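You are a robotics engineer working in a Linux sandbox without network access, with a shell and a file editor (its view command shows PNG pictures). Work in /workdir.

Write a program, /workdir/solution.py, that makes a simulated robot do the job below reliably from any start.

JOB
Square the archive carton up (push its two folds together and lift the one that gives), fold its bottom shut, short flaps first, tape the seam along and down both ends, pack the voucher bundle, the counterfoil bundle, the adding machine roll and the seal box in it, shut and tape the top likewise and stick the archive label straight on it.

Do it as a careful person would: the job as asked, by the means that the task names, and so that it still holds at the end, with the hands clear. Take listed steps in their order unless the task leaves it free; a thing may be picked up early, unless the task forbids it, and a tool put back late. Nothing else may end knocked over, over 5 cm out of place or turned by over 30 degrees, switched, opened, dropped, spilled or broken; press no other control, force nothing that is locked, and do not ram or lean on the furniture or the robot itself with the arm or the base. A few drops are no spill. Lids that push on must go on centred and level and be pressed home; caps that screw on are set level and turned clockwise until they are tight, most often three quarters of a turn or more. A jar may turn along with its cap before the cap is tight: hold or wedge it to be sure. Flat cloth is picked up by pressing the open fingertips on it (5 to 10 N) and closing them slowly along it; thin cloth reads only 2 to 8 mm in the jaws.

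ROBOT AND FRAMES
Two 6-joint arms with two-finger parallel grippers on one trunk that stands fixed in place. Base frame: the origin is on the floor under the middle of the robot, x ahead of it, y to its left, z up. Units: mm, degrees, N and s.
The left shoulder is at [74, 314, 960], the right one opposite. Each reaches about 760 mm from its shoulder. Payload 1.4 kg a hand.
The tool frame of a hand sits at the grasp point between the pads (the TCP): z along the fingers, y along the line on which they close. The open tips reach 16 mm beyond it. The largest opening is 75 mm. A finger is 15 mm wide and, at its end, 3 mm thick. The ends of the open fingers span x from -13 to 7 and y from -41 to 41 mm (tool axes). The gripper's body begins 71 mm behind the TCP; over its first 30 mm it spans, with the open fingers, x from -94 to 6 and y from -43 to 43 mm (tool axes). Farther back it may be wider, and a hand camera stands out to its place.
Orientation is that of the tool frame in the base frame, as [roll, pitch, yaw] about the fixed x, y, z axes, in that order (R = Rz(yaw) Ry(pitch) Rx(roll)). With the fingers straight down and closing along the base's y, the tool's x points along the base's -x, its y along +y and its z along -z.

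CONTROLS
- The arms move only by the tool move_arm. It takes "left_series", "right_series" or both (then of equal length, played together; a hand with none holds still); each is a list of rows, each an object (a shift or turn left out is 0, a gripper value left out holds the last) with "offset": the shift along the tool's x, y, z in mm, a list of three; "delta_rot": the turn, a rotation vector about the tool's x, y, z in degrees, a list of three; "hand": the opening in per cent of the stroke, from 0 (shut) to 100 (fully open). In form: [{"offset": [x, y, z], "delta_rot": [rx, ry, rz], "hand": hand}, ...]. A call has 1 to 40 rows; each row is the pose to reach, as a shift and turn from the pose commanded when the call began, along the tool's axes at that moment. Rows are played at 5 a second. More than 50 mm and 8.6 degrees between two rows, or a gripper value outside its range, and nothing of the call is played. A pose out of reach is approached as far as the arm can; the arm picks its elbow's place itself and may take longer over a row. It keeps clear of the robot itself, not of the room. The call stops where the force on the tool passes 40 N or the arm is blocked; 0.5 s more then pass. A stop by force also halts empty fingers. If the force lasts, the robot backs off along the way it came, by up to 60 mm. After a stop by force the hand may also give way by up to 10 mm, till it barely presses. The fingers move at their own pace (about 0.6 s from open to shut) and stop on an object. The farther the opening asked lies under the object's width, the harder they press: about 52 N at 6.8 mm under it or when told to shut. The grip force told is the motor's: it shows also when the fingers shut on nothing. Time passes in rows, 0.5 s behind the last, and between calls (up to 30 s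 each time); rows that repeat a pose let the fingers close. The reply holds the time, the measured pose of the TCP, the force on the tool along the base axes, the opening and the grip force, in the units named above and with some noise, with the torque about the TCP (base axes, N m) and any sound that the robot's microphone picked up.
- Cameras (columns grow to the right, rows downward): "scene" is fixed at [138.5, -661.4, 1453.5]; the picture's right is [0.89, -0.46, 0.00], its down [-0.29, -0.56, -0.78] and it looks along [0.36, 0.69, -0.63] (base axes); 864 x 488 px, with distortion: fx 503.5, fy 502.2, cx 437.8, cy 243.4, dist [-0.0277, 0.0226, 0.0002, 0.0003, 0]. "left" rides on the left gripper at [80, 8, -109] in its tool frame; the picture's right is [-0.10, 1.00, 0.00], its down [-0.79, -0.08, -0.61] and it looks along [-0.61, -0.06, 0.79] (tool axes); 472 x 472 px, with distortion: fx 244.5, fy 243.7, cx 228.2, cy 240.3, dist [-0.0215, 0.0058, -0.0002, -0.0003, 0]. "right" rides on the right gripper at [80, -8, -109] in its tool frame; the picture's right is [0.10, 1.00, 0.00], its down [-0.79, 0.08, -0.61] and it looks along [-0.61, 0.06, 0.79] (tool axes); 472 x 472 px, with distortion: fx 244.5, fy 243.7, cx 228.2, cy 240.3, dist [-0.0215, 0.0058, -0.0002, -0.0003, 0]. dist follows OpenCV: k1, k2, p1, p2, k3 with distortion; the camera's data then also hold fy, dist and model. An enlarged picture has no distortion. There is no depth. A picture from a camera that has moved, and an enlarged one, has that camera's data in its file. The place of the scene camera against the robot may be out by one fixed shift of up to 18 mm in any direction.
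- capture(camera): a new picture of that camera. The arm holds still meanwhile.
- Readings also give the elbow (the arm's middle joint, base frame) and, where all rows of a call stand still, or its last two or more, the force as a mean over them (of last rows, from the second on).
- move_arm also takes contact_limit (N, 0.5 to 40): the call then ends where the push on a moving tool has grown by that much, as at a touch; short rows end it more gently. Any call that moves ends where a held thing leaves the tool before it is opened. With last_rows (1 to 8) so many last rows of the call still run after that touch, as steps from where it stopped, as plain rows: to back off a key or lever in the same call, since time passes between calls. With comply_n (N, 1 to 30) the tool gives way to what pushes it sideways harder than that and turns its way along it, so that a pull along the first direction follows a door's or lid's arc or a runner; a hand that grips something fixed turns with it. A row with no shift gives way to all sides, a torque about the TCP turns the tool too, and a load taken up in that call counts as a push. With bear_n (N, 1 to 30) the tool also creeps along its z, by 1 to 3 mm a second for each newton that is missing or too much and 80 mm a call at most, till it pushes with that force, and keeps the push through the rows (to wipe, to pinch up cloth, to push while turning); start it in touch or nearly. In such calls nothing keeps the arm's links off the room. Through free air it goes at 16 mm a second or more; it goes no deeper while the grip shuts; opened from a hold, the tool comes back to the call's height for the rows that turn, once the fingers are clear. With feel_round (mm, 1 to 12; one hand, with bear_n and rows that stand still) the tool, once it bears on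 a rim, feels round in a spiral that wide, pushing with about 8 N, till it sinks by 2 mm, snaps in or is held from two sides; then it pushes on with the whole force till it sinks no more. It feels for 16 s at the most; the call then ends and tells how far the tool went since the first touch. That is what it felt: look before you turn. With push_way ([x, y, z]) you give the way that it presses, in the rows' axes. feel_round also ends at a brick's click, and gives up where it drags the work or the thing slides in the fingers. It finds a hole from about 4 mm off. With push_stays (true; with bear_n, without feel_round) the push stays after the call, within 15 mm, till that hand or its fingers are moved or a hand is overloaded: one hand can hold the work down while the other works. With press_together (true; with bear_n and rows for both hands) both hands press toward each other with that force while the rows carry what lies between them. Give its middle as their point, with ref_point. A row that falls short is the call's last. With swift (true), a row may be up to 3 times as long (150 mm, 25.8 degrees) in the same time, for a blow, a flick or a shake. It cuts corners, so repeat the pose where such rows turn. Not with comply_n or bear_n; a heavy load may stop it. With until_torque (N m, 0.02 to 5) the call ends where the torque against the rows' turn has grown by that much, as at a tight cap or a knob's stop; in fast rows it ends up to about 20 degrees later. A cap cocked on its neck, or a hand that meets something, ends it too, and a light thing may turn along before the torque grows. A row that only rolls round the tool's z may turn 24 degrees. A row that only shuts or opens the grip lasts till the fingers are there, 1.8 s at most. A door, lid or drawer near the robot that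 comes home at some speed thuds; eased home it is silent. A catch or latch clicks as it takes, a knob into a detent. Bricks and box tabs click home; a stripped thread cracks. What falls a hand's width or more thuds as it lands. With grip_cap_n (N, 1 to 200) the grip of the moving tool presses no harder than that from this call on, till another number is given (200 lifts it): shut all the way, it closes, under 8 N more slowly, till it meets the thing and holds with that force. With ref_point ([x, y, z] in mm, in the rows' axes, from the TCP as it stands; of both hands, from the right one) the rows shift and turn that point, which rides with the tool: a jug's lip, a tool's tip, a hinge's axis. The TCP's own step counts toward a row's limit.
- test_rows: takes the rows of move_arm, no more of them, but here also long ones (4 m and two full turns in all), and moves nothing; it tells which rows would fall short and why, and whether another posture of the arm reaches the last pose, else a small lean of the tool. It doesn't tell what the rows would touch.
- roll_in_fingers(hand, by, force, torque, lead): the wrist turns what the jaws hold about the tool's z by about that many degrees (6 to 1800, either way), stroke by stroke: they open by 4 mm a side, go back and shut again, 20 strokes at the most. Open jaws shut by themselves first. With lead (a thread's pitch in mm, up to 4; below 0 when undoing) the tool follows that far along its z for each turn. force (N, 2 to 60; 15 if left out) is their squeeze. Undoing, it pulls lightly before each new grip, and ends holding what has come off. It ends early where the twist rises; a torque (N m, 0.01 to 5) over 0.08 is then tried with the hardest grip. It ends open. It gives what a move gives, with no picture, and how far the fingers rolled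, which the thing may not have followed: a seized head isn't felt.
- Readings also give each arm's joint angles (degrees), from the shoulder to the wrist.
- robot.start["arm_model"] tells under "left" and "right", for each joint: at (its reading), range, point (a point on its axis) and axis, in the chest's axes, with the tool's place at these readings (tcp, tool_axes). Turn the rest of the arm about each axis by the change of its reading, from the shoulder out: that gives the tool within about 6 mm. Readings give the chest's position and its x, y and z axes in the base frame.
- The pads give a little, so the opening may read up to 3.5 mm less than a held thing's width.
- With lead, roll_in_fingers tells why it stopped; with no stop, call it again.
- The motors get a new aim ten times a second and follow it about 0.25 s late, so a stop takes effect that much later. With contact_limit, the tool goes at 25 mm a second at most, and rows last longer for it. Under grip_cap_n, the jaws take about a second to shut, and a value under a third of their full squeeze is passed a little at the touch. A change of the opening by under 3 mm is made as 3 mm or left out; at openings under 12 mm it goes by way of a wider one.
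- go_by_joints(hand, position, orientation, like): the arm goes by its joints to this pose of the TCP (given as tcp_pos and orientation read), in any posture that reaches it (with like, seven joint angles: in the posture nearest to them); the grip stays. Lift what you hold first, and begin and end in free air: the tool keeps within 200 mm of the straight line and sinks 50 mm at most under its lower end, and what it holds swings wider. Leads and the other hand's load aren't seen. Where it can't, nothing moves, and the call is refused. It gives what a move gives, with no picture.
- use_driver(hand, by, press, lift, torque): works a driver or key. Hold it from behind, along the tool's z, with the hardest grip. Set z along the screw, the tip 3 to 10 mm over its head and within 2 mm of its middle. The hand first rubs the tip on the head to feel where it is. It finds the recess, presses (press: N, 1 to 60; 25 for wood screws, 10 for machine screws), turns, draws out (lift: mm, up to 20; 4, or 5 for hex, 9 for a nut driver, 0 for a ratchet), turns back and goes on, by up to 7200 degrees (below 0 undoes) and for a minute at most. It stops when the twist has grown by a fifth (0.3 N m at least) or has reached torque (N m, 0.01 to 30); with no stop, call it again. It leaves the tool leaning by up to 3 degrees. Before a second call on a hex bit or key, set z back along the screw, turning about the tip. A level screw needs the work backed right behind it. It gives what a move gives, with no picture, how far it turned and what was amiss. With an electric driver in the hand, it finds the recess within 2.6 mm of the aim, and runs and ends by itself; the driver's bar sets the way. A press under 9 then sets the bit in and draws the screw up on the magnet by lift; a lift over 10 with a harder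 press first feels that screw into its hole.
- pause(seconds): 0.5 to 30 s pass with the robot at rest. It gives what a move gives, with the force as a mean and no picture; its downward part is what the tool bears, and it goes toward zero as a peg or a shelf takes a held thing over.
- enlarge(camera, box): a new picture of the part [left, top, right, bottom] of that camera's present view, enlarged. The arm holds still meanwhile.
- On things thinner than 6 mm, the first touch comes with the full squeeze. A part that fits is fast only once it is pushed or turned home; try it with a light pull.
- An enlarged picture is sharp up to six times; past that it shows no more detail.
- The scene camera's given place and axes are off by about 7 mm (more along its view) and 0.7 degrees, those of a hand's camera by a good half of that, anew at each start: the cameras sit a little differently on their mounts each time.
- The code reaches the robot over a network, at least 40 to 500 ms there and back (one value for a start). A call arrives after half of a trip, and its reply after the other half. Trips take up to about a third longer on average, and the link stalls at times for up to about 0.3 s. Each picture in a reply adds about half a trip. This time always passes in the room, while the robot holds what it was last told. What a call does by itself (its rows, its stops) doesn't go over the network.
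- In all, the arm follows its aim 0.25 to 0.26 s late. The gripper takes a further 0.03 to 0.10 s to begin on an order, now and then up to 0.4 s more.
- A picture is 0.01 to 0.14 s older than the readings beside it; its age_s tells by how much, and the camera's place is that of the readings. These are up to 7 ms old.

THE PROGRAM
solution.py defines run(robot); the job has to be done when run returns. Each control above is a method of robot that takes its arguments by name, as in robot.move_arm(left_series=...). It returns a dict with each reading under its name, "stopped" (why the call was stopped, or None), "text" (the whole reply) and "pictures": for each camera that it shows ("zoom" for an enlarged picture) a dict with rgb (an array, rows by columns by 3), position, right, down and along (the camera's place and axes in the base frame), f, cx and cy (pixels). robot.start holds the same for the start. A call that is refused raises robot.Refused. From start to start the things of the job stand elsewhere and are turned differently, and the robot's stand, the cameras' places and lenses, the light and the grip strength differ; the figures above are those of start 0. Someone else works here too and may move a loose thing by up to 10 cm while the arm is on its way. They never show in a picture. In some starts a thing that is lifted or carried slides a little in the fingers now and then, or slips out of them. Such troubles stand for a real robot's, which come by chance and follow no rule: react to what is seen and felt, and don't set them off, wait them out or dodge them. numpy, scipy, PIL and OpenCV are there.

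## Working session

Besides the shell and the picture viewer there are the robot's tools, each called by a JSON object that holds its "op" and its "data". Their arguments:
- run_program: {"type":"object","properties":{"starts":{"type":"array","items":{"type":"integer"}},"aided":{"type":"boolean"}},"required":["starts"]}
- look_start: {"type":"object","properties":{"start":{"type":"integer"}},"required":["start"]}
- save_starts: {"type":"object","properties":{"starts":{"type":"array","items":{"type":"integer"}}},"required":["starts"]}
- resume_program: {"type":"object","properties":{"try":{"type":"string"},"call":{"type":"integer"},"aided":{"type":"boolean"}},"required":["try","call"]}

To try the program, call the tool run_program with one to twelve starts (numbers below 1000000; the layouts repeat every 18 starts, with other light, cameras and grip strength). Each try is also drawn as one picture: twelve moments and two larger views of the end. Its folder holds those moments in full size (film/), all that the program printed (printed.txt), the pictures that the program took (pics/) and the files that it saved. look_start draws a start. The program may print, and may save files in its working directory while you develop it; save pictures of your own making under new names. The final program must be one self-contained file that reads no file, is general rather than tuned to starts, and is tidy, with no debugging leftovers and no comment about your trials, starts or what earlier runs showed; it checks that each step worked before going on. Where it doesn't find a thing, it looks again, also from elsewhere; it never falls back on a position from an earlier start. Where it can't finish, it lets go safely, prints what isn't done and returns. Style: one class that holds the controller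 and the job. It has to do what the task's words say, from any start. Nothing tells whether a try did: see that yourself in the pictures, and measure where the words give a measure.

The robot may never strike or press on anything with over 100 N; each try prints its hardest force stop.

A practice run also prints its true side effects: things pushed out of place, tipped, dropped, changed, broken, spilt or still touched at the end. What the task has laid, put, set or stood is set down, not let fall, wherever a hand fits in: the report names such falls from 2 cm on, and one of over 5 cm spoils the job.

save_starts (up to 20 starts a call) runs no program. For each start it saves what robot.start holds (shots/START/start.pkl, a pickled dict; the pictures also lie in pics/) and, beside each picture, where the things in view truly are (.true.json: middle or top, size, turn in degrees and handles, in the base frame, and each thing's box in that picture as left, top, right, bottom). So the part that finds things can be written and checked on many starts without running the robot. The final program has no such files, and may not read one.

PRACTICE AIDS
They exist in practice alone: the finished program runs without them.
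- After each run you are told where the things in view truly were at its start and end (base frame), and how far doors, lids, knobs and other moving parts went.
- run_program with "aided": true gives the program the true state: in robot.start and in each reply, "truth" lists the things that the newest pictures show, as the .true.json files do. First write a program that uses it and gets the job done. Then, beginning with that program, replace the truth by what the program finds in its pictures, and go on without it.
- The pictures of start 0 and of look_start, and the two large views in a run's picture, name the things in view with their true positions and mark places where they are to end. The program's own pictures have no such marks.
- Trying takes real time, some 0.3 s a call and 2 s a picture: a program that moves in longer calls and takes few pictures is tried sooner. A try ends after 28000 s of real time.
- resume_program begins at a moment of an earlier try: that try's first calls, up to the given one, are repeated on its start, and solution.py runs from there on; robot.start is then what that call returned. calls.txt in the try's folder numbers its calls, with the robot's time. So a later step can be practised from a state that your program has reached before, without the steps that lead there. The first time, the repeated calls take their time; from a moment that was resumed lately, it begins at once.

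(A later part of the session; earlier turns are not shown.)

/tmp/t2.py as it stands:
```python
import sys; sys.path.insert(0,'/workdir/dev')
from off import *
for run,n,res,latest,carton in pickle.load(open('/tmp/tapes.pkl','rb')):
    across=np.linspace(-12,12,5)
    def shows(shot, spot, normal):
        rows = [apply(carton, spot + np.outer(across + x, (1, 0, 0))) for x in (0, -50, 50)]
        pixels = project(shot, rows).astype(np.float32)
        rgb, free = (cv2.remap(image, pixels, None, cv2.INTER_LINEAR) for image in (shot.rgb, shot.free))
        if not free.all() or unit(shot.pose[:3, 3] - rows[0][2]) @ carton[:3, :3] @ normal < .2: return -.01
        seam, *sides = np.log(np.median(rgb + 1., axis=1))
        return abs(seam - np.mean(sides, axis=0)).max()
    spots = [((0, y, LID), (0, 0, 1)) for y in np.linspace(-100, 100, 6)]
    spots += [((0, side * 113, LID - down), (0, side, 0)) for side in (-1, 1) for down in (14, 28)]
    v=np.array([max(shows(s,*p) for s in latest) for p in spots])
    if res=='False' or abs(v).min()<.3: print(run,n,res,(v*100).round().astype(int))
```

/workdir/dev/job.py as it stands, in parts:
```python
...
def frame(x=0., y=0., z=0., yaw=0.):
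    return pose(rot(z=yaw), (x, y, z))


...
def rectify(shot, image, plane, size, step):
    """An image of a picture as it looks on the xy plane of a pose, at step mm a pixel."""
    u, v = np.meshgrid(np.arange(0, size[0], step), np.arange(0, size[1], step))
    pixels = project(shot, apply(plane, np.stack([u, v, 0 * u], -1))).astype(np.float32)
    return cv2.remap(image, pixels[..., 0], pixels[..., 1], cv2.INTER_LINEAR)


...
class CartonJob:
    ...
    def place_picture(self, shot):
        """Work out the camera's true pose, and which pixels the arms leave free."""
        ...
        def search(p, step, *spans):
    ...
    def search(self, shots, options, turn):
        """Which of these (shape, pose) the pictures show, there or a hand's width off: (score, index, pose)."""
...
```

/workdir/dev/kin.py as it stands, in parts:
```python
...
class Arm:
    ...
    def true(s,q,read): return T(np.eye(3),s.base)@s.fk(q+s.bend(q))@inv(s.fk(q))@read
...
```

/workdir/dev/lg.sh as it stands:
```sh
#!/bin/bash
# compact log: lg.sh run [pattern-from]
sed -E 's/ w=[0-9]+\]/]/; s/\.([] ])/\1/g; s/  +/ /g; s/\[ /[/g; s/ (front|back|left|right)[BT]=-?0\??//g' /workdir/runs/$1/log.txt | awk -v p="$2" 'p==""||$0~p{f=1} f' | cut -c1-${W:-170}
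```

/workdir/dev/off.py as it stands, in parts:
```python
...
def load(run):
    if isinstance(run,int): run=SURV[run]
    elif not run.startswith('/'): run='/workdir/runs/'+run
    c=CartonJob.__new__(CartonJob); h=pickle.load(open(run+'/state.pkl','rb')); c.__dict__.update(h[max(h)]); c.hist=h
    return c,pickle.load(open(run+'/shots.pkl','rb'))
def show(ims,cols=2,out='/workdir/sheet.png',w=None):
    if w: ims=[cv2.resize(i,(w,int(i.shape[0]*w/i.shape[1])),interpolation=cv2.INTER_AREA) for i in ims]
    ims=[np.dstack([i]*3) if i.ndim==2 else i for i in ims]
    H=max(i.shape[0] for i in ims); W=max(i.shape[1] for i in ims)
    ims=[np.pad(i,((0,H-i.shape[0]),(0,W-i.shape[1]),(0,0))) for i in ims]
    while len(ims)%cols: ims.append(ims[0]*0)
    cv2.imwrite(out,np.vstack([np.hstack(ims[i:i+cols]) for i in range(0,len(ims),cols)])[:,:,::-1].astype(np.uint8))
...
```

View /workdir/sheet.png

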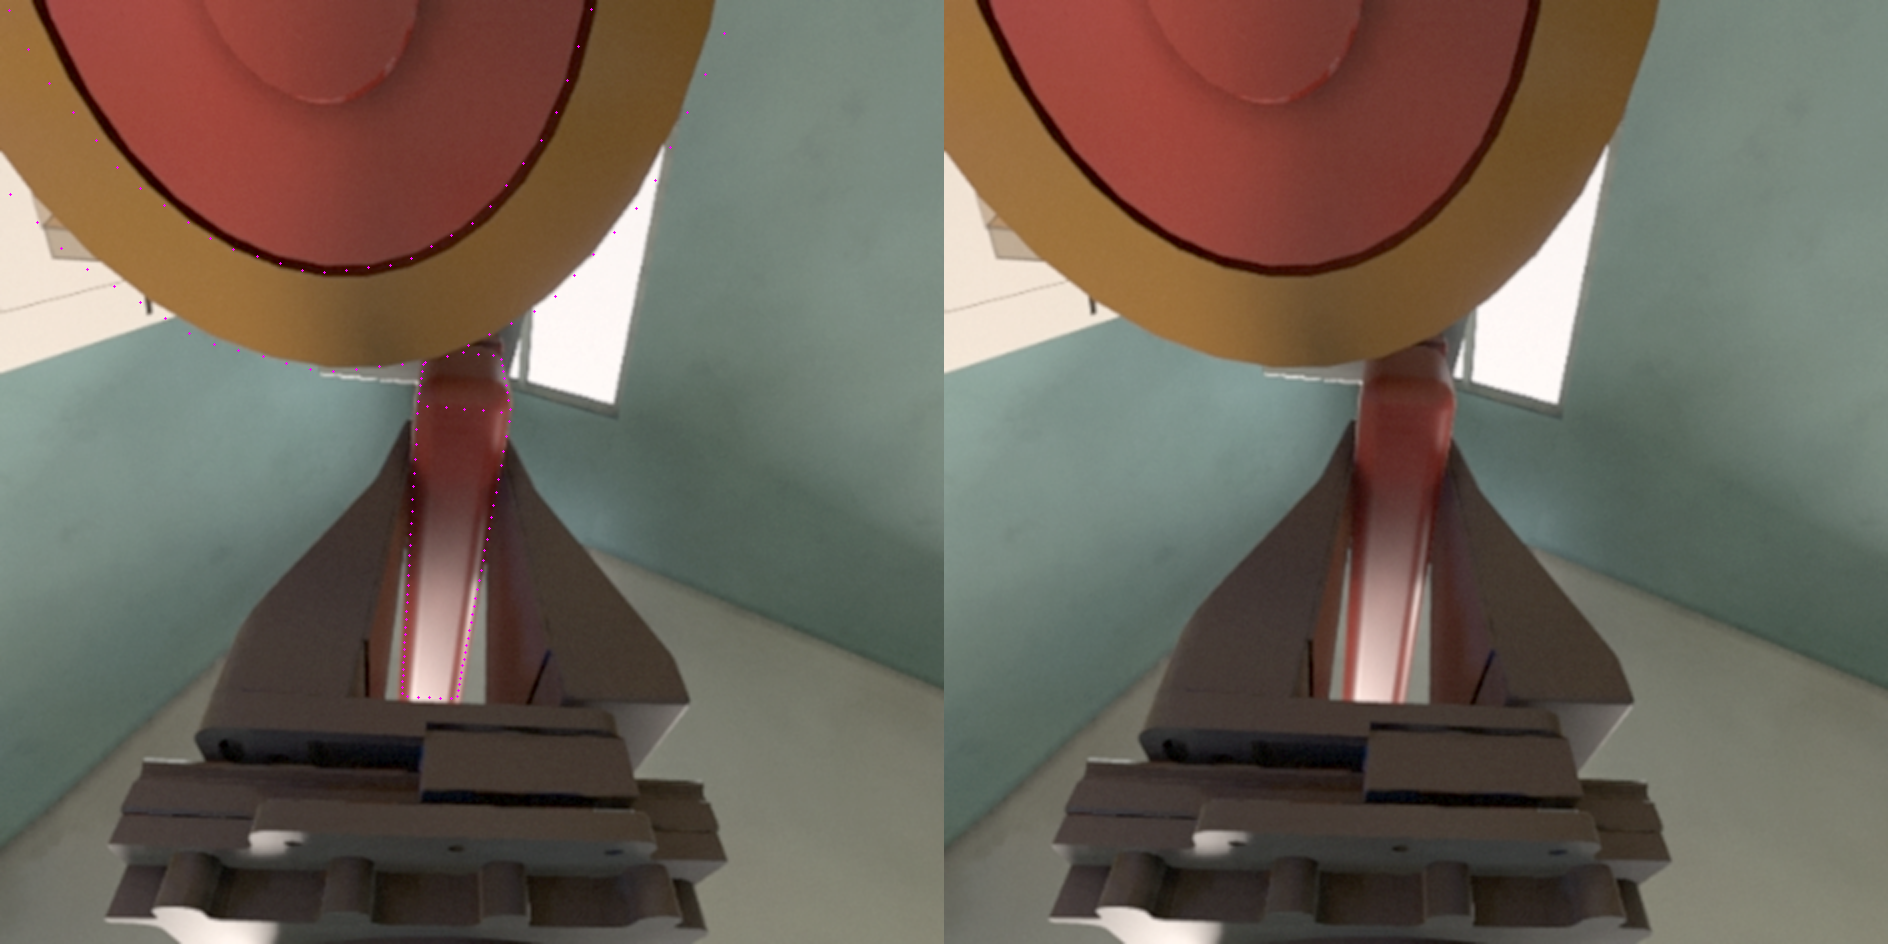

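```bash
cd /workdir; cat dev/snd.py; python dev/snd.py 091_start75 091_start77 091_start80 091_start81 091_start82 091_start83 091_start85 091_start86 091_start88 091_start89 2>&1 | cut -c1-220; grep -h heard runs/091_start77/log.txt | sed 's/^[^]]*]//' | sort | uniq -c | sort -rn | head; python -c "
import pickle;d=pickle.load(open('shots/16/start.pkl','rb'));print(d.keys())"
```

```text
import sys,re
for run in sys.argv[1:]:
    out=[];snd=''
    for l in open(f'/workdir/runs/{run}/log.txt'):
        m=re.search(r"heard: ([^']*)",l)
        if m: snd=''.join(w.strip()[0] for w in m[1].split(',')).replace('s','S')
        m=re.search(r'\] (lay_tape|put_back):(\d+) ([lr])',l)
        if m and m[1]=='lay_tape':
            if m[3]=='r': out.append(m[2][-2:]+snd)
            snd=''
        if 'FOUND gun' in l: out.append('\n'+run[-2:]+':'); snd=''
    print(' '.join(out),end='')

75: 
75: 20 21 22 23r 25r 25r 25r 26 27 28 29 30 32r 32r 32r 38 38rr 38r 38r 38 38 38r 39 41 41 41 43 45r 45r 45 45r 46S 47 48 49 
75: 20 21 22 23r 25 25 25 26 27 28 29 30Sr 32r 32 32r 38r 38r 38r 38r 38 38r 38 39 41 41 41 43 45 45r 45r 45Sr 46S 47 48 49 
75: 20 21 22 23r 25r 25r 25r 26 27 28 29 30 32r 32r 32r 38r 38r 38r 38r 38r 38 38 39 41 41 43 45r 45r 45r 45Sr 46S 47 48 49
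77: 
77: 20 21 22 23r 25r 25r 25r 26 27 28 29 30 32r 32r 32r 38 38rr 38r 38r 38 38 38r 39 41 41 43 45r 45r 45 45r 46S 47 48 49 
77: 20 21 22 23r 25r 25r 25 26 27 28 29 30r 32r 32r 32r 38r 38r 38r 38r 38r 38 38 39 41 43 45r 45r 45 45rSr 46S 47 48 49
80: 
80: 20 21 22 23r 25r 25r 25r 26 27 28 29 30 32r 32r 32r 38r 38r 38r 38r 38 38 38r 39 41 41 43 45r 45r 45 45r 46S 47 48 49 
80: 20 21 22 23r 25r 25r 25 26 27 28 29 30r 32r 32r 32r 38 38rr 38r 38r 38 38 38r 39 41 41 41 43 45r 45r 45r 45Sr 46S 47 48 49
81: 
81: 20 21 22 23r 25 25r 25r 26 27 28 29 30 32r 32r 32r 38 38rr 38r 38r 38 38 38r 39 41 41 41 43 45r 45r 45r 45 46S 47 48 49 
81: 20 21 22 23 25 25 25 26 27 28 29 30 32 32 32 38 38 38 38 38 38 38 39 41 43 45 45 45 45 46 47 48 49
82: 
82: 20 21 22 23r 25r 25r 25 26 27 28 29 30r 32r 32r 32r 38 38r 38rr 38r 38 38 38r 39 41 41 43 45r 45r 45 45r 46S 47 48 49 
82: 20 21 22r 23 25r 25r 25r 26 27 28 29 30 32r 32r 32r 38 38rr 38r 38r 38 38 38r 39 41 41 43 45r 45r 45 45rSr 46S 47 48 49
83: 
83: 20 21 22 23r 25 25r 25r 26 27 28 29r 30 32r 32r 32r 38 38rr 38r 38r 38 38 38r 39 41 41 43 45r 45r 45 45r 46S 47 48 49 
83: 20 21 22 23r 25r 25r 25r 26 27 28 29 30 32r 32r 32r 38r 38r 38r 38r 38r 38 38 39 41 43 45r 45r 45 45rSr 46S 47 48 49
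85: 
85: 20 21 22 23r 25r 25 25r 26 27 28 29 30r 32r 32r 32r 38r 38r 38rr 38r 38 38 38 39 41 41 41 43 45r 45r 45 45r 46S 47 48 49 
85: 20 21 22 23r 25r 25 25r 26 27 28 29r 30 32r 32r 32r 38 38rr 38r 38r 38 38 38r 39 41 41 43 45r 45r 45 45r 46S 47 48 49 
85: 20 21 22 23r 25r 25 25r 26 27 28 29 30r 32r 32r 32r 38 38rr 38r 38r 38 38r 38 39 41 41 43 45 45 45r 45 46S 47 48 49
86: 
86: 20 21 22 23r 25r 25r 25 26 27 28 29 30r 32r 32r 32r 38 38rr 38r 38r 38 38 38r 39 41 41 43 45 45r 45 45 46 47 
86: 20 21 22 23r 25r 25r 25 26 27 28 29 30r 32r 32r 32r 38r 38r 38r 38 38r 38 38 39 41 43 45r 45r 45 45r 46S 47 48 49 
86: 20 21 22 23r 25r 25r 25 26 27 28 29 30r 32r 32r 32r 38r 38r 38r 38r 38 38r 38 39 41 41 43 45r 45 45r 45 46S 47 48 49
88: 
88: 20 21 22 23r 25r 25r 25r 26 27 28 29 30 32r 32r 32r 38 38r 38rr 38r 38 38 38r 39 41 41 43 45r 45r 45 45r 46S 47 48 49 
88: 20 21 22 23r 25r 25r 25 26 27 28 29 30r 32r 32r 32r 38 38rr 38r 38r 38 38r 38 39 41 41 43 45r 45r 45 45rSr 46S 47 48 49
89: 
89: 20 21 22 23r 25r 25r 25r 26 27 28 29 30 32r 32r 32r 38r 38r 38rr 38r 38 38 38r 39 41 41 43 45r 45r 45 45r 46S 47 48 49 
89: 20 21 22 23r 25r 25 25r 26 27 28 29 30r 32r 32r 32r 38 38rr 38r 38r 38 38 38r 39 41 43 45r 45r 45 45rSr 46S 47 48 49
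     28  move_arm  ['heard: rip']
      2  move_arm  ['heard: snap']
      1  move_arm  ['heard: rip, snap, rip']
      1  move_arm  ['heard: rip, rip']
dict_keys(['stopped', 'text', 'time', 'left_tcp_pos', 'left_orientation', 'left_wrist_force', 'left_wrist_torque', 'left_opening', 'left_finger_force', 'left_joint angles', 'left_elbow', 'right_tcp_pos', 'right_orientation', 'right_wrist_force', 'right_wrist_torque', 'right_opening', 'right_finger_force', 'right_joint angles', 'right_elbow', 'chest position', 'chest axes', 'pictures', 'arm_model'])
```

```bash
cd /workdir; W=130 bash dev/lg.sh 091_start86 'MARK tape_bottom' | grep -v '^\[[0-9]* t=[0-9]*\]  *carton' | head -90
```

```text
[109 t=215] MARK tape_bottom
[111 t=224] twist:1170 l p[533 37 900] lag[1 -0 2] F[5 -2 0] o0 r p[343 -139 901] lag[1 1 2] F[-2 -0 -0] o0
[112 t=225] twist:1171 l p[533 37 900] lag[1 -0 2] F[1 -0 0] o0 r p[343 -139 901] lag[1 1 2] F[-0 1 -0] o0
[113 t=228] twist:1172 l p[412 83 904] lag[-3 -1 -2] F[0 -1 -0] o0 r p[470 -168 904] lag[1 0 -2] F[3 1 -0] o0
[114 t=230] twist:1174 l p[412 83 904] lag[-4 -2 -2] F[0 1 1] o0 r p[469 -168 904] lag[1 1 -2] F[-1 -0 1] o0
[115 t=231] twist:1175 l p[421 108 969] lag[2 -1 3] F[0 1 -2] o0 r p[455 -192 969] lag[1 -1 3] F[-3 1 -1] o0
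[119 t=234] score 0.41 0 from guess [4.2 0 ]
[119 t=234] FOUND carton 0 [441.5 -38.8 871.3] 59.0 err [0.3 3 ] 0.0 age 0
[122 t=240] score 0.50 0 from guess [4.1 1.4]
[122 t=240] FOUND gun 0 [493.7 -512.9 791 ] -90.7 err [1.7 1.1] -0.7 age 0
[124 t=243] grasp:1291 r p[475 -461 842] lag[0 0 -2] F[-0 -0 -1] o42
[125 t=244] grasp:1294 r p[474 -461 826] lag[1 0 1] F[-3 1 0] o42
[126 t=245] grasp:1294 r p[476 -461 795] lag[-1 0 -0] F[1 0 1] o42
[127 t=246] grasp:1294 r p[476 -461 796] lag[-1 0 -1] F[0 -1 0] o42
[129 t=249] take_gun:1392 r p[464 -458 920] lag[2 -3 5] F[2 -0 -4] o22
[132 t=258] lay_tape:1416 l p[378 -0 961] lag[2 -2 3] F[-1 2 1] o60
[133 t=260] lay_tape:1417 l p[377 3 931] lag[4 -5 3] F[-1 1 17] o60
[134 t=262] lay_tape:1420 r p[613 -145 1056] lag[-3 0 3] F[4 0 -4] o22
[135 t=263] lay_tape:1421 r p[603 -140 1059] lag[-1 0 1] F[1 -1 -5] o22
[136 t=264] lay_tape:1422 r p[596 -138 1062] lag[-1 2 -3] F[3 -1 -4] o22
[137 t=265] move_arm ['heard: rip']
[137 t=265] lay_tape:1423 r p[594 -135 1060] lag[0 0 -0] F[4 -3 -3] o22
[138 t=266] move_arm ['heard: rip']
[138 t=266] lay_tape:1425 r p[596 -136 1066] lag[-1 1 7] F[4 -4 -5] o22
[139 t=268] move_arm ['heard: rip']
[139 t=268] lay_tape:1425 r p[594 -135 1087] lag[-0 -1 -0] F[0 -3 -5] o22
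[140 t=269] lay_tape:1425 r p[595 -135 1098] lag[-1 -0 1] F[4 -3 -5] o22
[141 t=270] lay_tape:1426 r p[594 -136 1106] lag[1 0 -4] F[-3 -1 -5] o22
[142 t=272] lay_tape:1427 r p[584 -131 1117] lag[0 1 10] F[1 -1 -4] o22
[143 t=273] lay_tape:1428 r p[558 -113 1132] lag[-0 -0 -1] F[1 1 -4] o22
[144 t=274] lay_tape:1429 r p[556 -113 1122] lag[1 0 2] F[-0 -0 -4] o22
[145 t=276] move_arm ['heard: rip']
[145 t=276] lay_tape:1430 r p[556 -113 1120] lag[-1 1 4] F[-1 -0 0] o22
[146 t=277] move_arm ['heard: rip']
[146 t=277] lay_tape:1432 r p[529 -95 1120] lag[0 -1 4] F[1 -0 2] o22
[147 t=279] move_arm ['heard: rip']
[147 t=279] lay_tape:1432 r p[503 -80 1121] lag[0 -0 3] F[1 -1 1] o22
[148 t=280] move_arm ['heard: rip']
[148 t=280] lay_tape:1432 r p[478 -64 1121] lag[-0 -1 3] F[1 0 0] o22
[149 t=282] lay_tape:1434 l p[438 42 953] lag[-0 -0 -0] F[-2 1 -0] o0
[150 t=284] lay_tape:1435 l p[436 43 928] lag[1 -1 1] F[-2 1 1] o0
[151 t=285] lay_tape:1436 l p[438 45 924] lag[0 -4 5] F[1 -1 15] o0
[152 t=287] lay_tape:1438 r p[447 -48 1124] lag[-4 3 2] F[0 1 1] o22
[153 t=289] move_arm ['heard: rip, rip']
[153 t=289] lay_tape:1438 r p[403 -20 1124] lag[0 0 2] F[2 -0 1] o22
[154 t=291] move_arm ['heard: rip']
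[154 t=291] lay_tape:1438 r p[350 11 1122] lag[-0 1 2] F[2 0 2] o22
[155 t=293] move_arm ['heard: rip']
[155 t=293] lay_tape:1438 r p[300 40 1110] lag[0 2 2] F[0 0 2] o22
[156 t=296] lay_tape:1438 r p[254 69 1085] lag[2 -1 1] F[1 -0 3] o22
[157 t=297] lay_tape:1438 r p[251 70 1085] lag[-1 1 1] F[1 0 2] o22
[158 t=298] move_arm ['heard: rip']
[158 t=298] lay_tape:1438 r p[246 73 1084] lag[1 1 2] F[0 0 1] o22
[159 t=299] lay_tape:1439 r p[245 73 1086] lag[0 1 1] F[-1 0 -2] o22
[160 t=301] lay_tape:1441 r p[229 84 1078] lag[3 -2 -6] F[-0 2 -2] o22
[161 t=302] lay_tape:1441 r p[225 86 1073] lag[3 -1 -1] F[-0 -1 -4] o22
[162 t=303] lay_tape:1443 r p[228 85 1074] lag[3 -2 -8] F[-3 2 -2] o22
[163 t=304] lay_tape:1445 r p[233 83 1078] lag[-1 0 -14] F[-3 2 -2] o22
[164 t=305] move_arm ['heard: rip']
[164 t=305] lay_tape:1445 r p[249 70 1065] lag[-23 15 -17] F[-0 2 2] o22
[165 t=307] lay_tape:1445 r p[247 71 1051] lag[-27 19 -22] F[0 0 5] o22
[166 t=308] lay_tape:1445 r p[247 71 1043] lag[-27 18 -26] F[-1 -1 9] o22
[167 t=310] lay_tape:1446 r p[281 51 1079] lag[-28 18 -34] F[0 -1 10] o23
[168 t=312] STOP move_arm stopped in row 4 (right hand): the arm was blocked; the commanded pose is now the measured one
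[168 t=312] l p [437.8 40.3 932 ] lag [0 0 0] 0.0 F [0.2 -0.1 -0.1] op 0.0
[168 t=312] r p [291.3 47 1108.2] lag [0 0 0] 0.0 F [1.2 -0.2 0.7] op 21.8
[168 t=312] lay_tape:1447 r p[291 47 1108] lag[0 0 0] F[1 -0 1] o22
[168 t=312] TROUBLE RuntimeError: stopped in row 4 (right hand): the arm was blocked; the commanded pose is now the measured one [
[169 t=313] let_go:1008 l p[439 42 929] lag[-1 -1 3] F[0 -0 1] o0
[170 t=315] let_go:1012 l p[430 66 1000] lag[0 -2 10] F[-0 -0 0] o0
[171 t=316] let_go:1008 r p[292 46 1110] lag[-2 1 -3] F[2 2 -3] o22
[172 t=318] let_go:1012 r p[268 23 1152] lag[-3 -1 13] F[0 -1 -5] o22
[173 t=324] move_arm ['heard: snap']
[176 t=327] put_back:1307 r p[472 -460 816] lag[3 -1 -1] F[-3 1 -3] o22
[177 t=328] put_back:1310 r p[474 -460 806] lag[2 -1 1] F[-1 -0 -4] o22
[178 t=330] put_back:1310 r p[476 -461 795] lag[-1 0 -1] F[1 -0 -4] o22
[179 t=331] put_back:1312 r p[476 -460 794] lag[-0 -1 1] F[2 -1 0] o22
[181 t=333] put_back:1316 r p[479 -461 868] lag[-4 1 2] F[-0 0 -1] o42
[185 t=338] score 0.46 0 from guess [8.2 1.2]
[185 t=338] FOUND carton 0 [438 -31.5 871.3] 57.8 err [-0.3 1.1] -0.2 age 0
[187 t=346] twist:1170 l p[334 45 904] lag[1 -1 -1] F[-2 1 0] o0 r p[530 -114 897] lag[2 1 6] F[4 1 1] o0
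[188 t=348] twist:1171 l p[340 43 906] lag[-5 1 -3] F[-2 2 0] o0 r p[525 -112 900] lag[7 -0 2] F[1 -3 -0] o0
[189 t=351] twist:1172 l p[455 80 904] lag[-2 3 -1] F[0 3 -1] o0 r p[417 -157 902] lag[1 -6 1] F[2 -3 0] o0
[190 t=352] twist:1174 l p[454 84 902] lag[-1 -1 0] F[-1 1 0] o0 r p[417 -163 903] lag[0 -1 0] F[3 1 0] o0
[191 t=353] twist:1175 l p[454 113 969] lag[-0 0 4] F[0 -0 -2] o0 r p[415 -193 971] lag[1 -1 2] F[-0 0 -1] o0
[195 t=356] score 0.45 0 from guess [2.9 1.9]
[195 t=356] FOUND carton 0 [442.2 -44.6 871.3] -1.9 err [-2.8 -4 ] 0.1 age 0
[195 t=356] TAPE False
[197 t=364] twist:1170 l p[539 41 901] lag[0 -1 1] F[5 -1 1] o0 r p[342 -128 904] lag[2 0 -1] F[-2 -1 -0] o0
[198 t=365] twist:1171 l p[540 42 900] lag[-0 -2 2] F[2 -1 1] o0 r p[342 -128 904] lag[2 -0 -1] F[-0 -1 -0] o0
```

```bash
cd /workdir; cat > /tmp/edge.py <<'E'
import re,glob,numpy as np
for run in sorted(glob.glob('/workdir/runs/091_start*')):
    rows=[]
    for l in open(run+'/log.txt'):
        m=re.search(r'lay_tape:(\d+) r p\[([^\]]*)\] lag\[([^\]]*)\] F\[([^\]]*)\]',l)
        if m:
            n=int(m[1])%100; lag=np.array(m[3].split(),float)
            if n==20 and rows: print(run[-2:],' '.join(rows)); rows=[]
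            if n>=38 and n<=45:
                y=lag@(-np.sin(np.radians(59)),np.cos(np.radians(59)),0)
                rows.append(f'{n}:({y:.0f},{lag[2]:.0f})')
                if n==38 and sum(r.startswith('38') for r in rows)>2: rows.pop(0)
            elif n==20: rows=[]
    print(run[-2:],' '.join(rows))
E
python /tmp/edge.py
```

```text
75 38:(1,-1) 38:(1,-1) 39:(-1,-1) 41:(-3,-9) 41:(-3,-4) 41:(-1,0) 43:(-5,-5) 45:(4,-3) 45:(4,-1) 45:(4,0) 45:(2,1)
75 38:(0,-1) 38:(0,-1) 39:(-2,-2) 41:(-1,-13) 41:(-1,-3) 41:(-1,1) 43:(-3,-4) 45:(0,-6) 45:(2,-1) 45:(-1,2) 45:(0,0)
75 38:(1,-0) 38:(0,-0) 39:(-1,-1) 41:(-4,-2) 41:(-2,2) 43:(-1,-5) 45:(2,-4) 45:(3,2) 45:(3,3) 45:(1,0)
77 38:(1,1) 38:(1,1) 39:(-2,0) 41:(-5,-6) 41:(-4,-1) 43:(-4,-6) 45:(0,-9) 45:(1,2) 45:(0,1) 45:(1,-1)
77 38:(1,0) 38:(-1,1) 39:(-1,-1) 41:(-4,1) 43:(1,-2) 45:(3,-3) 45:(3,-1) 45:(2,3) 45:(3,1)
80 38:(1,1) 38:(-0,0) 39:(-1,0) 41:(-3,-10) 41:(-4,-1) 43:(-5,-5) 45:(-1,-6) 45:(-1,-1) 45:(-2,-1) 45:(-2,-0)
80 38:(1,-0) 38:(0,-0) 39:(0,-0) 41:(1,-11) 41:(-2,-3) 41:(-1,2) 43:(-5,-1) 45:(-2,-3) 45:(2,-2) 45:(-0,4) 45:(-1,0)
81 38:(1,-1) 38:(0,-1) 39:(-1,-3) 41:(-6,-7) 41:(-4,-2) 41:(-3,1) 43:(-4,-4) 45:(4,-5) 45:(4,-1) 45:(4,1) 45:(2,0)
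81 38:(-0,0) 38:(1,-0) 39:(-1,-2) 41:(-4,4) 43:(2,-1) 45:(3,0) 45:(4,-1) 45:(2,1) 45:(2,1)
82 38:(1,2) 38:(1,2) 39:(-2,-1) 41:(-7,-5) 41:(-3,2) 43:(-3,-3) 45:(-1,-4) 45:(0,-4) 45:(-1,-1) 45:(-2,-0)
82 38:(3,1) 38:(0,1) 39:(-1,-2) 41:(-5,-3) 41:(-4,1) 43:(-4,-3) 45:(-1,-3) 45:(3,-2) 45:(-1,0) 45:(-1,-2)
83 38:(1,-1) 38:(-1,-1) 39:(-0,-3) 41:(-5,-8) 41:(-4,-1) 43:(-4,-5) 45:(2,-4) 45:(3,0) 45:(1,-0) 45:(1,-0)
83 38:(0,0) 38:(1,0) 39:(-1,-1) 41:(-4,1) 43:(1,-3) 45:(4,-2) 45:(3,-1) 45:(3,1) 45:(3,2)
85 38:(1,1) 38:(1,1) 39:(0,-0) 41:(-2,-14) 41:(-3,-4) 41:(-2,1) 43:(-7,-4) 45:(2,-5) 45:(4,-1) 45:(2,-0) 45:(3,-1)
85 38:(3,1) 38:(-0,0) 39:(-0,-1) 41:(-4,-4) 41:(-4,-0) 43:(-3,-6) 45:(0,-7) 45:(2,-0) 45:(1,-0) 45:(1,-1)
85 38:(2,1) 38:(1,1) 39:(-2,0) 41:(-3,-5) 41:(-2,-1) 43:(-1,-10) 45:(3,-14) 45:(3,-25) 45:(0,13) 45:(9,19)
86 38:(1,1) 38:(-0,2) 39:(1,1) 41:(-4,-6) 41:(-3,-1) 43:(-4,-8) 45:(1,-14) 45:(27,-17) 45:(33,-22) 45:(32,-26)
86 38:(1,2) 38:(0,2) 39:(-1,0) 41:(-4,-0) 43:(-1,-4) 45:(2,-3) 45:(2,-2) 45:(3,1) 45:(2,0)
86 38:(1,3) 38:(1,2) 39:(-1,2) 41:(-4,-3) 41:(-2,-1) 43:(-1,-6) 45:(4,-12) 45:(5,-23) 45:(-1,17) 45:(2,10)
88 38:(0,-1) 38:(1,-1) 39:(-0,-3) 41:(-3,-10) 41:(-2,-3) 43:(-4,-5) 45:(-1,-4) 45:(0,-2) 45:(-1,-0) 45:(-1,-2)
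88 38:(0,-0) 38:(-1,-0) 39:(-2,-1) 41:(-4,-5) 41:(-3,4) 43:(-3,-0) 45:(-2,-0) 45:(1,-3) 45:(-0,0) 45:(-1,2)
89 38:(1,3) 38:(1,2) 39:(-2,1) 41:(-4,-6) 41:(-3,0) 43:(-3,-3) 45:(-1,-4) 45:(-1,-3) 45:(-1,-0) 45:(-1,-1)
89 38:(3,1) 38:(0,1) 39:(-1,-1) 41:(-5,0) 43:(-2,-2) 45:(1,-3) 45:(2,-1) 45:(1,1) 45:(1,-0)
```

```bash
cd /workdir; python /tmp/t2.py
```

```text
085_start58 191 True [121  78  79  85  90  88  25  41  90  88]
085_start66 178 True [86 87 79 83 85 73 27 56 72 74]
091_start75 440 False [92 97 99 76 85 83  6  1 87 94]
091_start85 192 False [78 79 88 90 88 88 11 31 67 65]
091_start85 275 False [84 81 84 87 91 91 10 32 69 66]
091_start85 358 False [85 82 84 87 88 85 11 33 68 66]
091_start86 195 False [12 31 63 73 77 68 73 79  3  2]
091_start86 277 False [13 61 64 72 77 71 72 82 43 33]
091_start86 360 False [12 62 64 71 78 70 71 80 43 33]
```

```bash
cd /workdir; cat > /tmp/v2.py <<'E'
import sys; sys.path.insert(0,'/workdir/dev')
from off import *
c,shots=load('091_start77')
ctr,half=c.obstacles['leaflet']
ims=[]
for s in shots[:20]:
    if s.camera=='scene' or True:
        c.place_picture(s)
        v=rectify(s,s.rgb,ctr@frame(-220,-160,10),(440,320),.4)[::-1]
        f=rectify(s,s.free,ctr@frame(-220,-160,10),(440,320),4)
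        ims.append((f.mean()*cv2.Laplacian(v,cv2.CV_32F).var(),v))
ims.sort(key=lambda t:-t[0])
show([ims[0][1]],1)
E
python /tmp/v2.py
```

```text
(no output)
```

View /workdir/sheet.png

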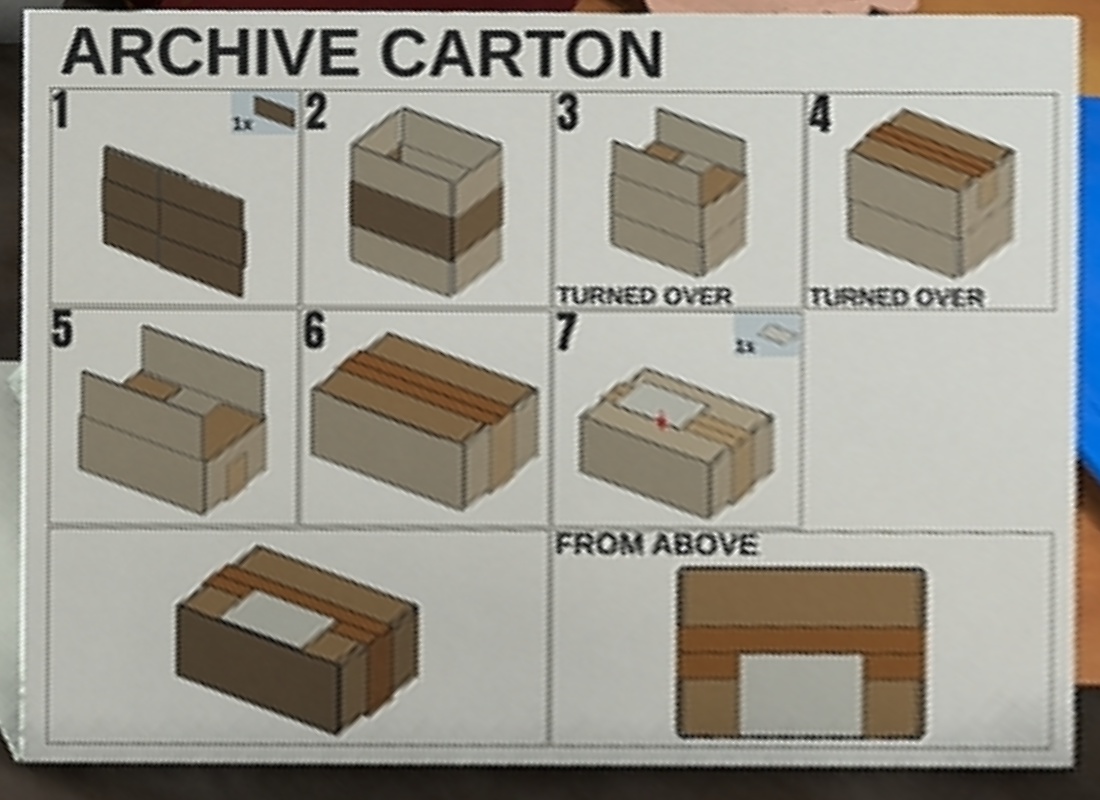

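```bash
cd /workdir; cat > /tmp/v3.py <<'E'
import sys; sys.path.insert(0,'/workdir/dev')
from off import *
runs={}
for r in sorted(glob.glob('/workdir/runs/08[345]_start*')+glob.glob('/workdir/runs/091_start*')):
    runs[int(r.split('start')[1])%18]=r
print(sorted(runs))
out=[]
for k in sorted(runs):
    c,shots=load(runs[k])
    ctr,half=c.obstacles['leaflet']
    ims=[]
    for s in shots[:20]:
        c.place_picture(s)
        P=ctr@frame(-220,-160,10)
        v=rectify(s,s.rgb,P,(440,180),.9)[::-1]
        f=rectify(s,s.free,P,(440,180),4)
        ims.append((f.mean()**3*cv2.Laplacian(cv2.GaussianBlur(v,(0,0),1),cv2.CV_32F).var()/v.mean()**2,v))
    ims.sort(key=lambda t:-t[0])
    v=np.ascontiguousarray(ims[0][1]); cv2.putText(v,runs[k][-7:]+' L%d'%k,(330,40),0,.6,(255,0,0),2); out.append(v)
show(out,3)
E
python /tmp/v3.py
```

```text
[0, 1, 2, 3, 4, 5, 6, 7, 8, 9, 10, 11, 12, 13, 14, 15, 16, 17]
```

View /workdir/sheet.png

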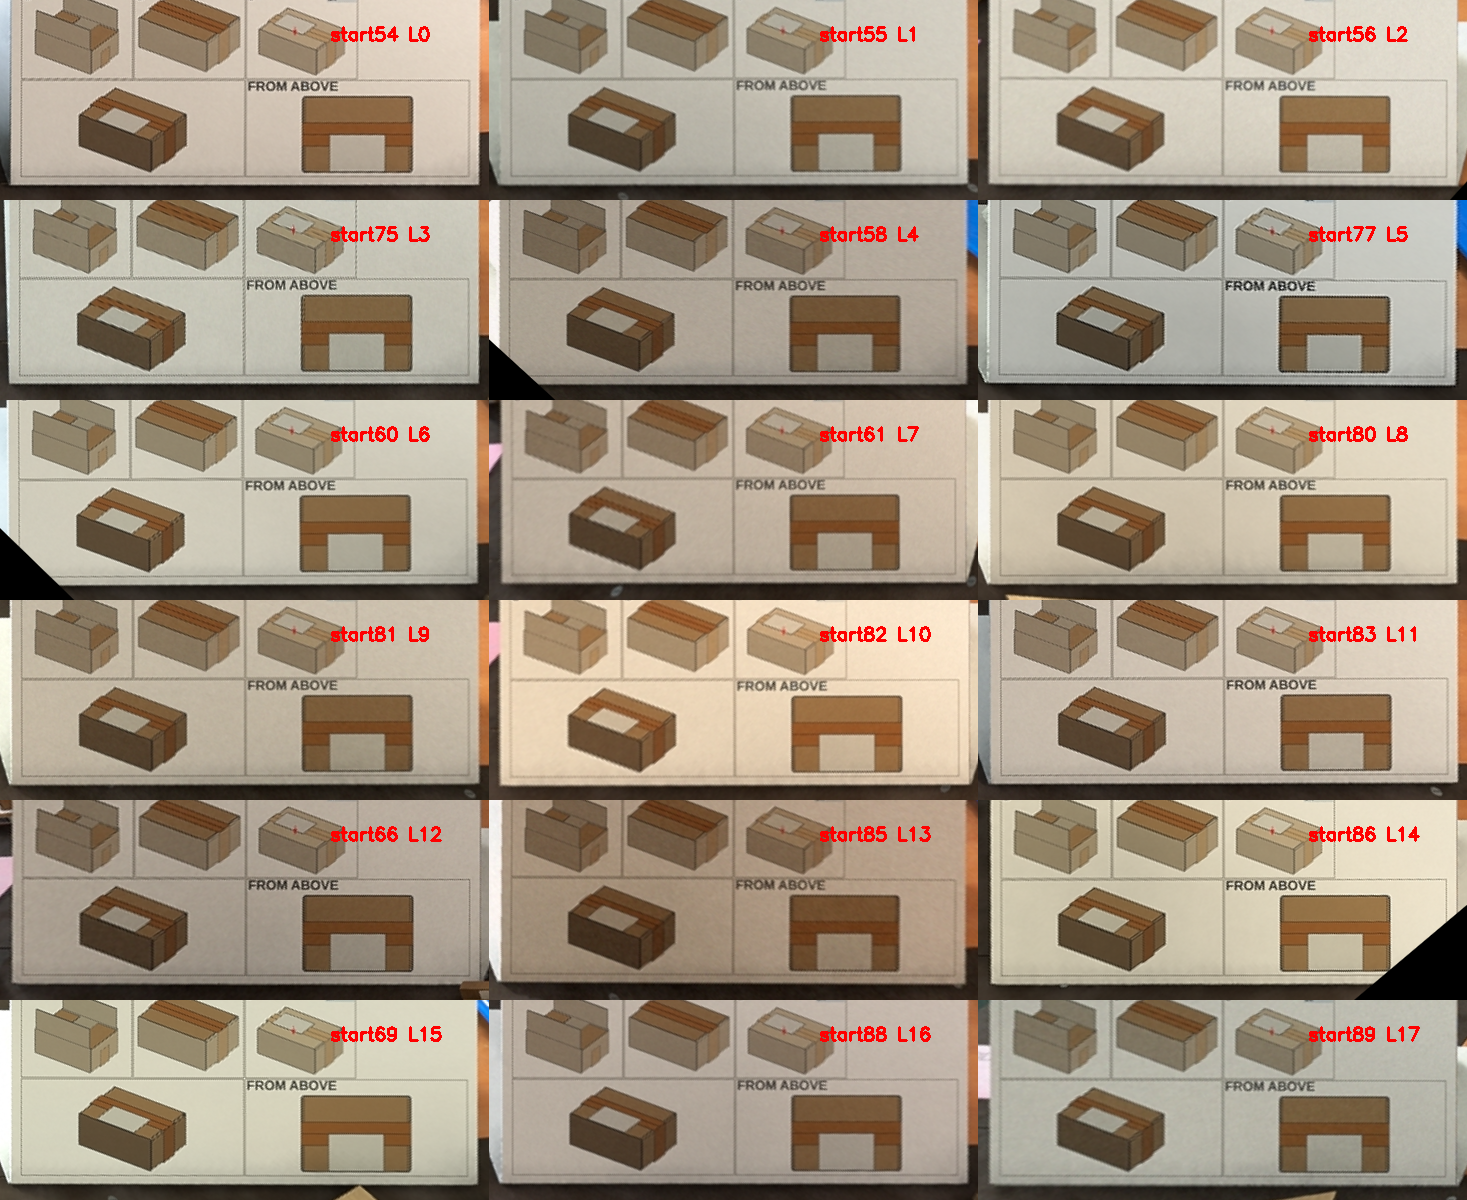

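```bash
cd /workdir; python - <<'E'
import json,glob
f=sorted(glob.glob('shots/16/pics/*scene*.true.json')+glob.glob('shots/16/*scene*.true.json'))[0]
d=json.load(open(f))
for t in (d if isinstance(d,list) else d.get('things',d)): print({k:v for k,v in t.items() if k!='box'})
E
ls runs/091_start77 runs/091_start77/film
```

```text
{'name': 'archive carton', 'centre': [480.0, -10.0, 752.0], 'size': [220.0, 91.0, 4.0], 'yaw': -90.0, 'tilt': 0, 'foot_top_z': [750.0, 753.0]}
{'name': 'voucher bundle', 'centre': [394.0, 282.0, 776.0], 'size': [112.0, 50.0, 28.0], 'yaw': -99.0, 'tilt': 0, 'foot_top_z': [762.0, 790.0]}
{'name': 'archive carton inside', 'top': [440.0, -10.0, 828.0], 'size': [208.0, 138.0], 'yaw': -90.0}
{'name': 'counterfoil bundle', 'centre': [590.0, 251.0, 774.0], 'size': [96.0, 44.0, 24.0], 'yaw': -99.0, 'tilt': 0, 'foot_top_z': [762.0, 786.0]}
{'name': 'adding machine roll', 'centre': [499.0, 310.0, 781.0], 'size': [53.0, 53.0, 38.0], 'yaw': -99.0, 'tilt': 0, 'foot_top_z': [762.0, 800.0]}
{'name': 'seal box', 'centre': [485.0, 223.0, 777.0], 'size': [40.0, 70.0, 30.0], 'yaw': -99.0, 'tilt': 0, 'foot_top_z': [762.0, 792.0]}
{'name': 'archive label', 'centre': [413.0, -400.0, 837.0], 'size': [76.0, 114.0, 0.0], 'yaw': -90.0, 'tilt': 0, 'foot_top_z': [836.0, 838.0]}
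{'name': 'label feeder', 'centre': [439.0, -400.0, 799.0], 'size': [120.0, 118.0, 75.0], 'yaw': -90.0, 'tilt': 0, 'foot_top_z': [762.0, 837.0]}
{'name': 'tape board', 'centre': [495.0, -470.0, 764.0], 'size': [330.0, 280.0, 28.0], 'yaw': -90.0, 'tilt': 0, 'foot_top_z': [750.0, 778.0]}
{'name': 'red tape gun', 'centre': [559.0, -472.0, 791.0], 'size': [307.0, 125.0, 58.0], 'yaw': -90.0, 'tilt': 0, 'foot_top_z': [762.0, 820.0], 'handles': [[542.0, -378.0, 791.0]]}
{'name': 'archive carton right bottom flap', 'centre': [400.0, -195.0, 754.0], 'handles': [[370.0, -171.0, 754.0]], 'moves': 'turns', 'axis': [0.0, 1.0, -0.03], 'pivot': [438.0, -195.0, 754.0], 'now': -0.0, 'shut_open': [90.0, 0.0]}
{'name': 'archive carton back bottom flap', 'centre': [396.0, -160.0, 761.0], 'handles': [[366.0, -196.0, 761.0]], 'moves': 'turns', 'axis': [0.0, -1.0, 0.0], 'pivot': [434.0, -160.0, 761.0], 'now': 0.0, 'shut_open': [90.0, 0.0]}
{'name': 'goods board', 'centre': [495.0, 266.0, 764.0], 'size': [160.0, 280.0, 28.0], 'yaw': -99.0, 'tilt': 0, 'foot_top_z': [750.0, 778.0]}
{'name': 'archive carton back wall', 'centre': [480.0, -160.0, 761.0], 'moves': 'turns', 'axis': [-1.0, 0.0, 0.0], 'pivot': [480.0, -270.0, 759.0], 'now': 178.0, 'shut_open': [90.0, 0.0]}
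runs/091_start77:
calls.txt
film
film.png
finds.pkl
log.txt
pics
printed.txt
shots.pkl
solution.py
state.pkl

runs/091_start77/film:
00_0s.png
01_35s.png
02_97s.png
03_128s.png
04_167s.png
05_215s.png
06_305s.png
07_382s.png
08_477s.png
09_601s.png
10_837s.png
11_943s.png
```

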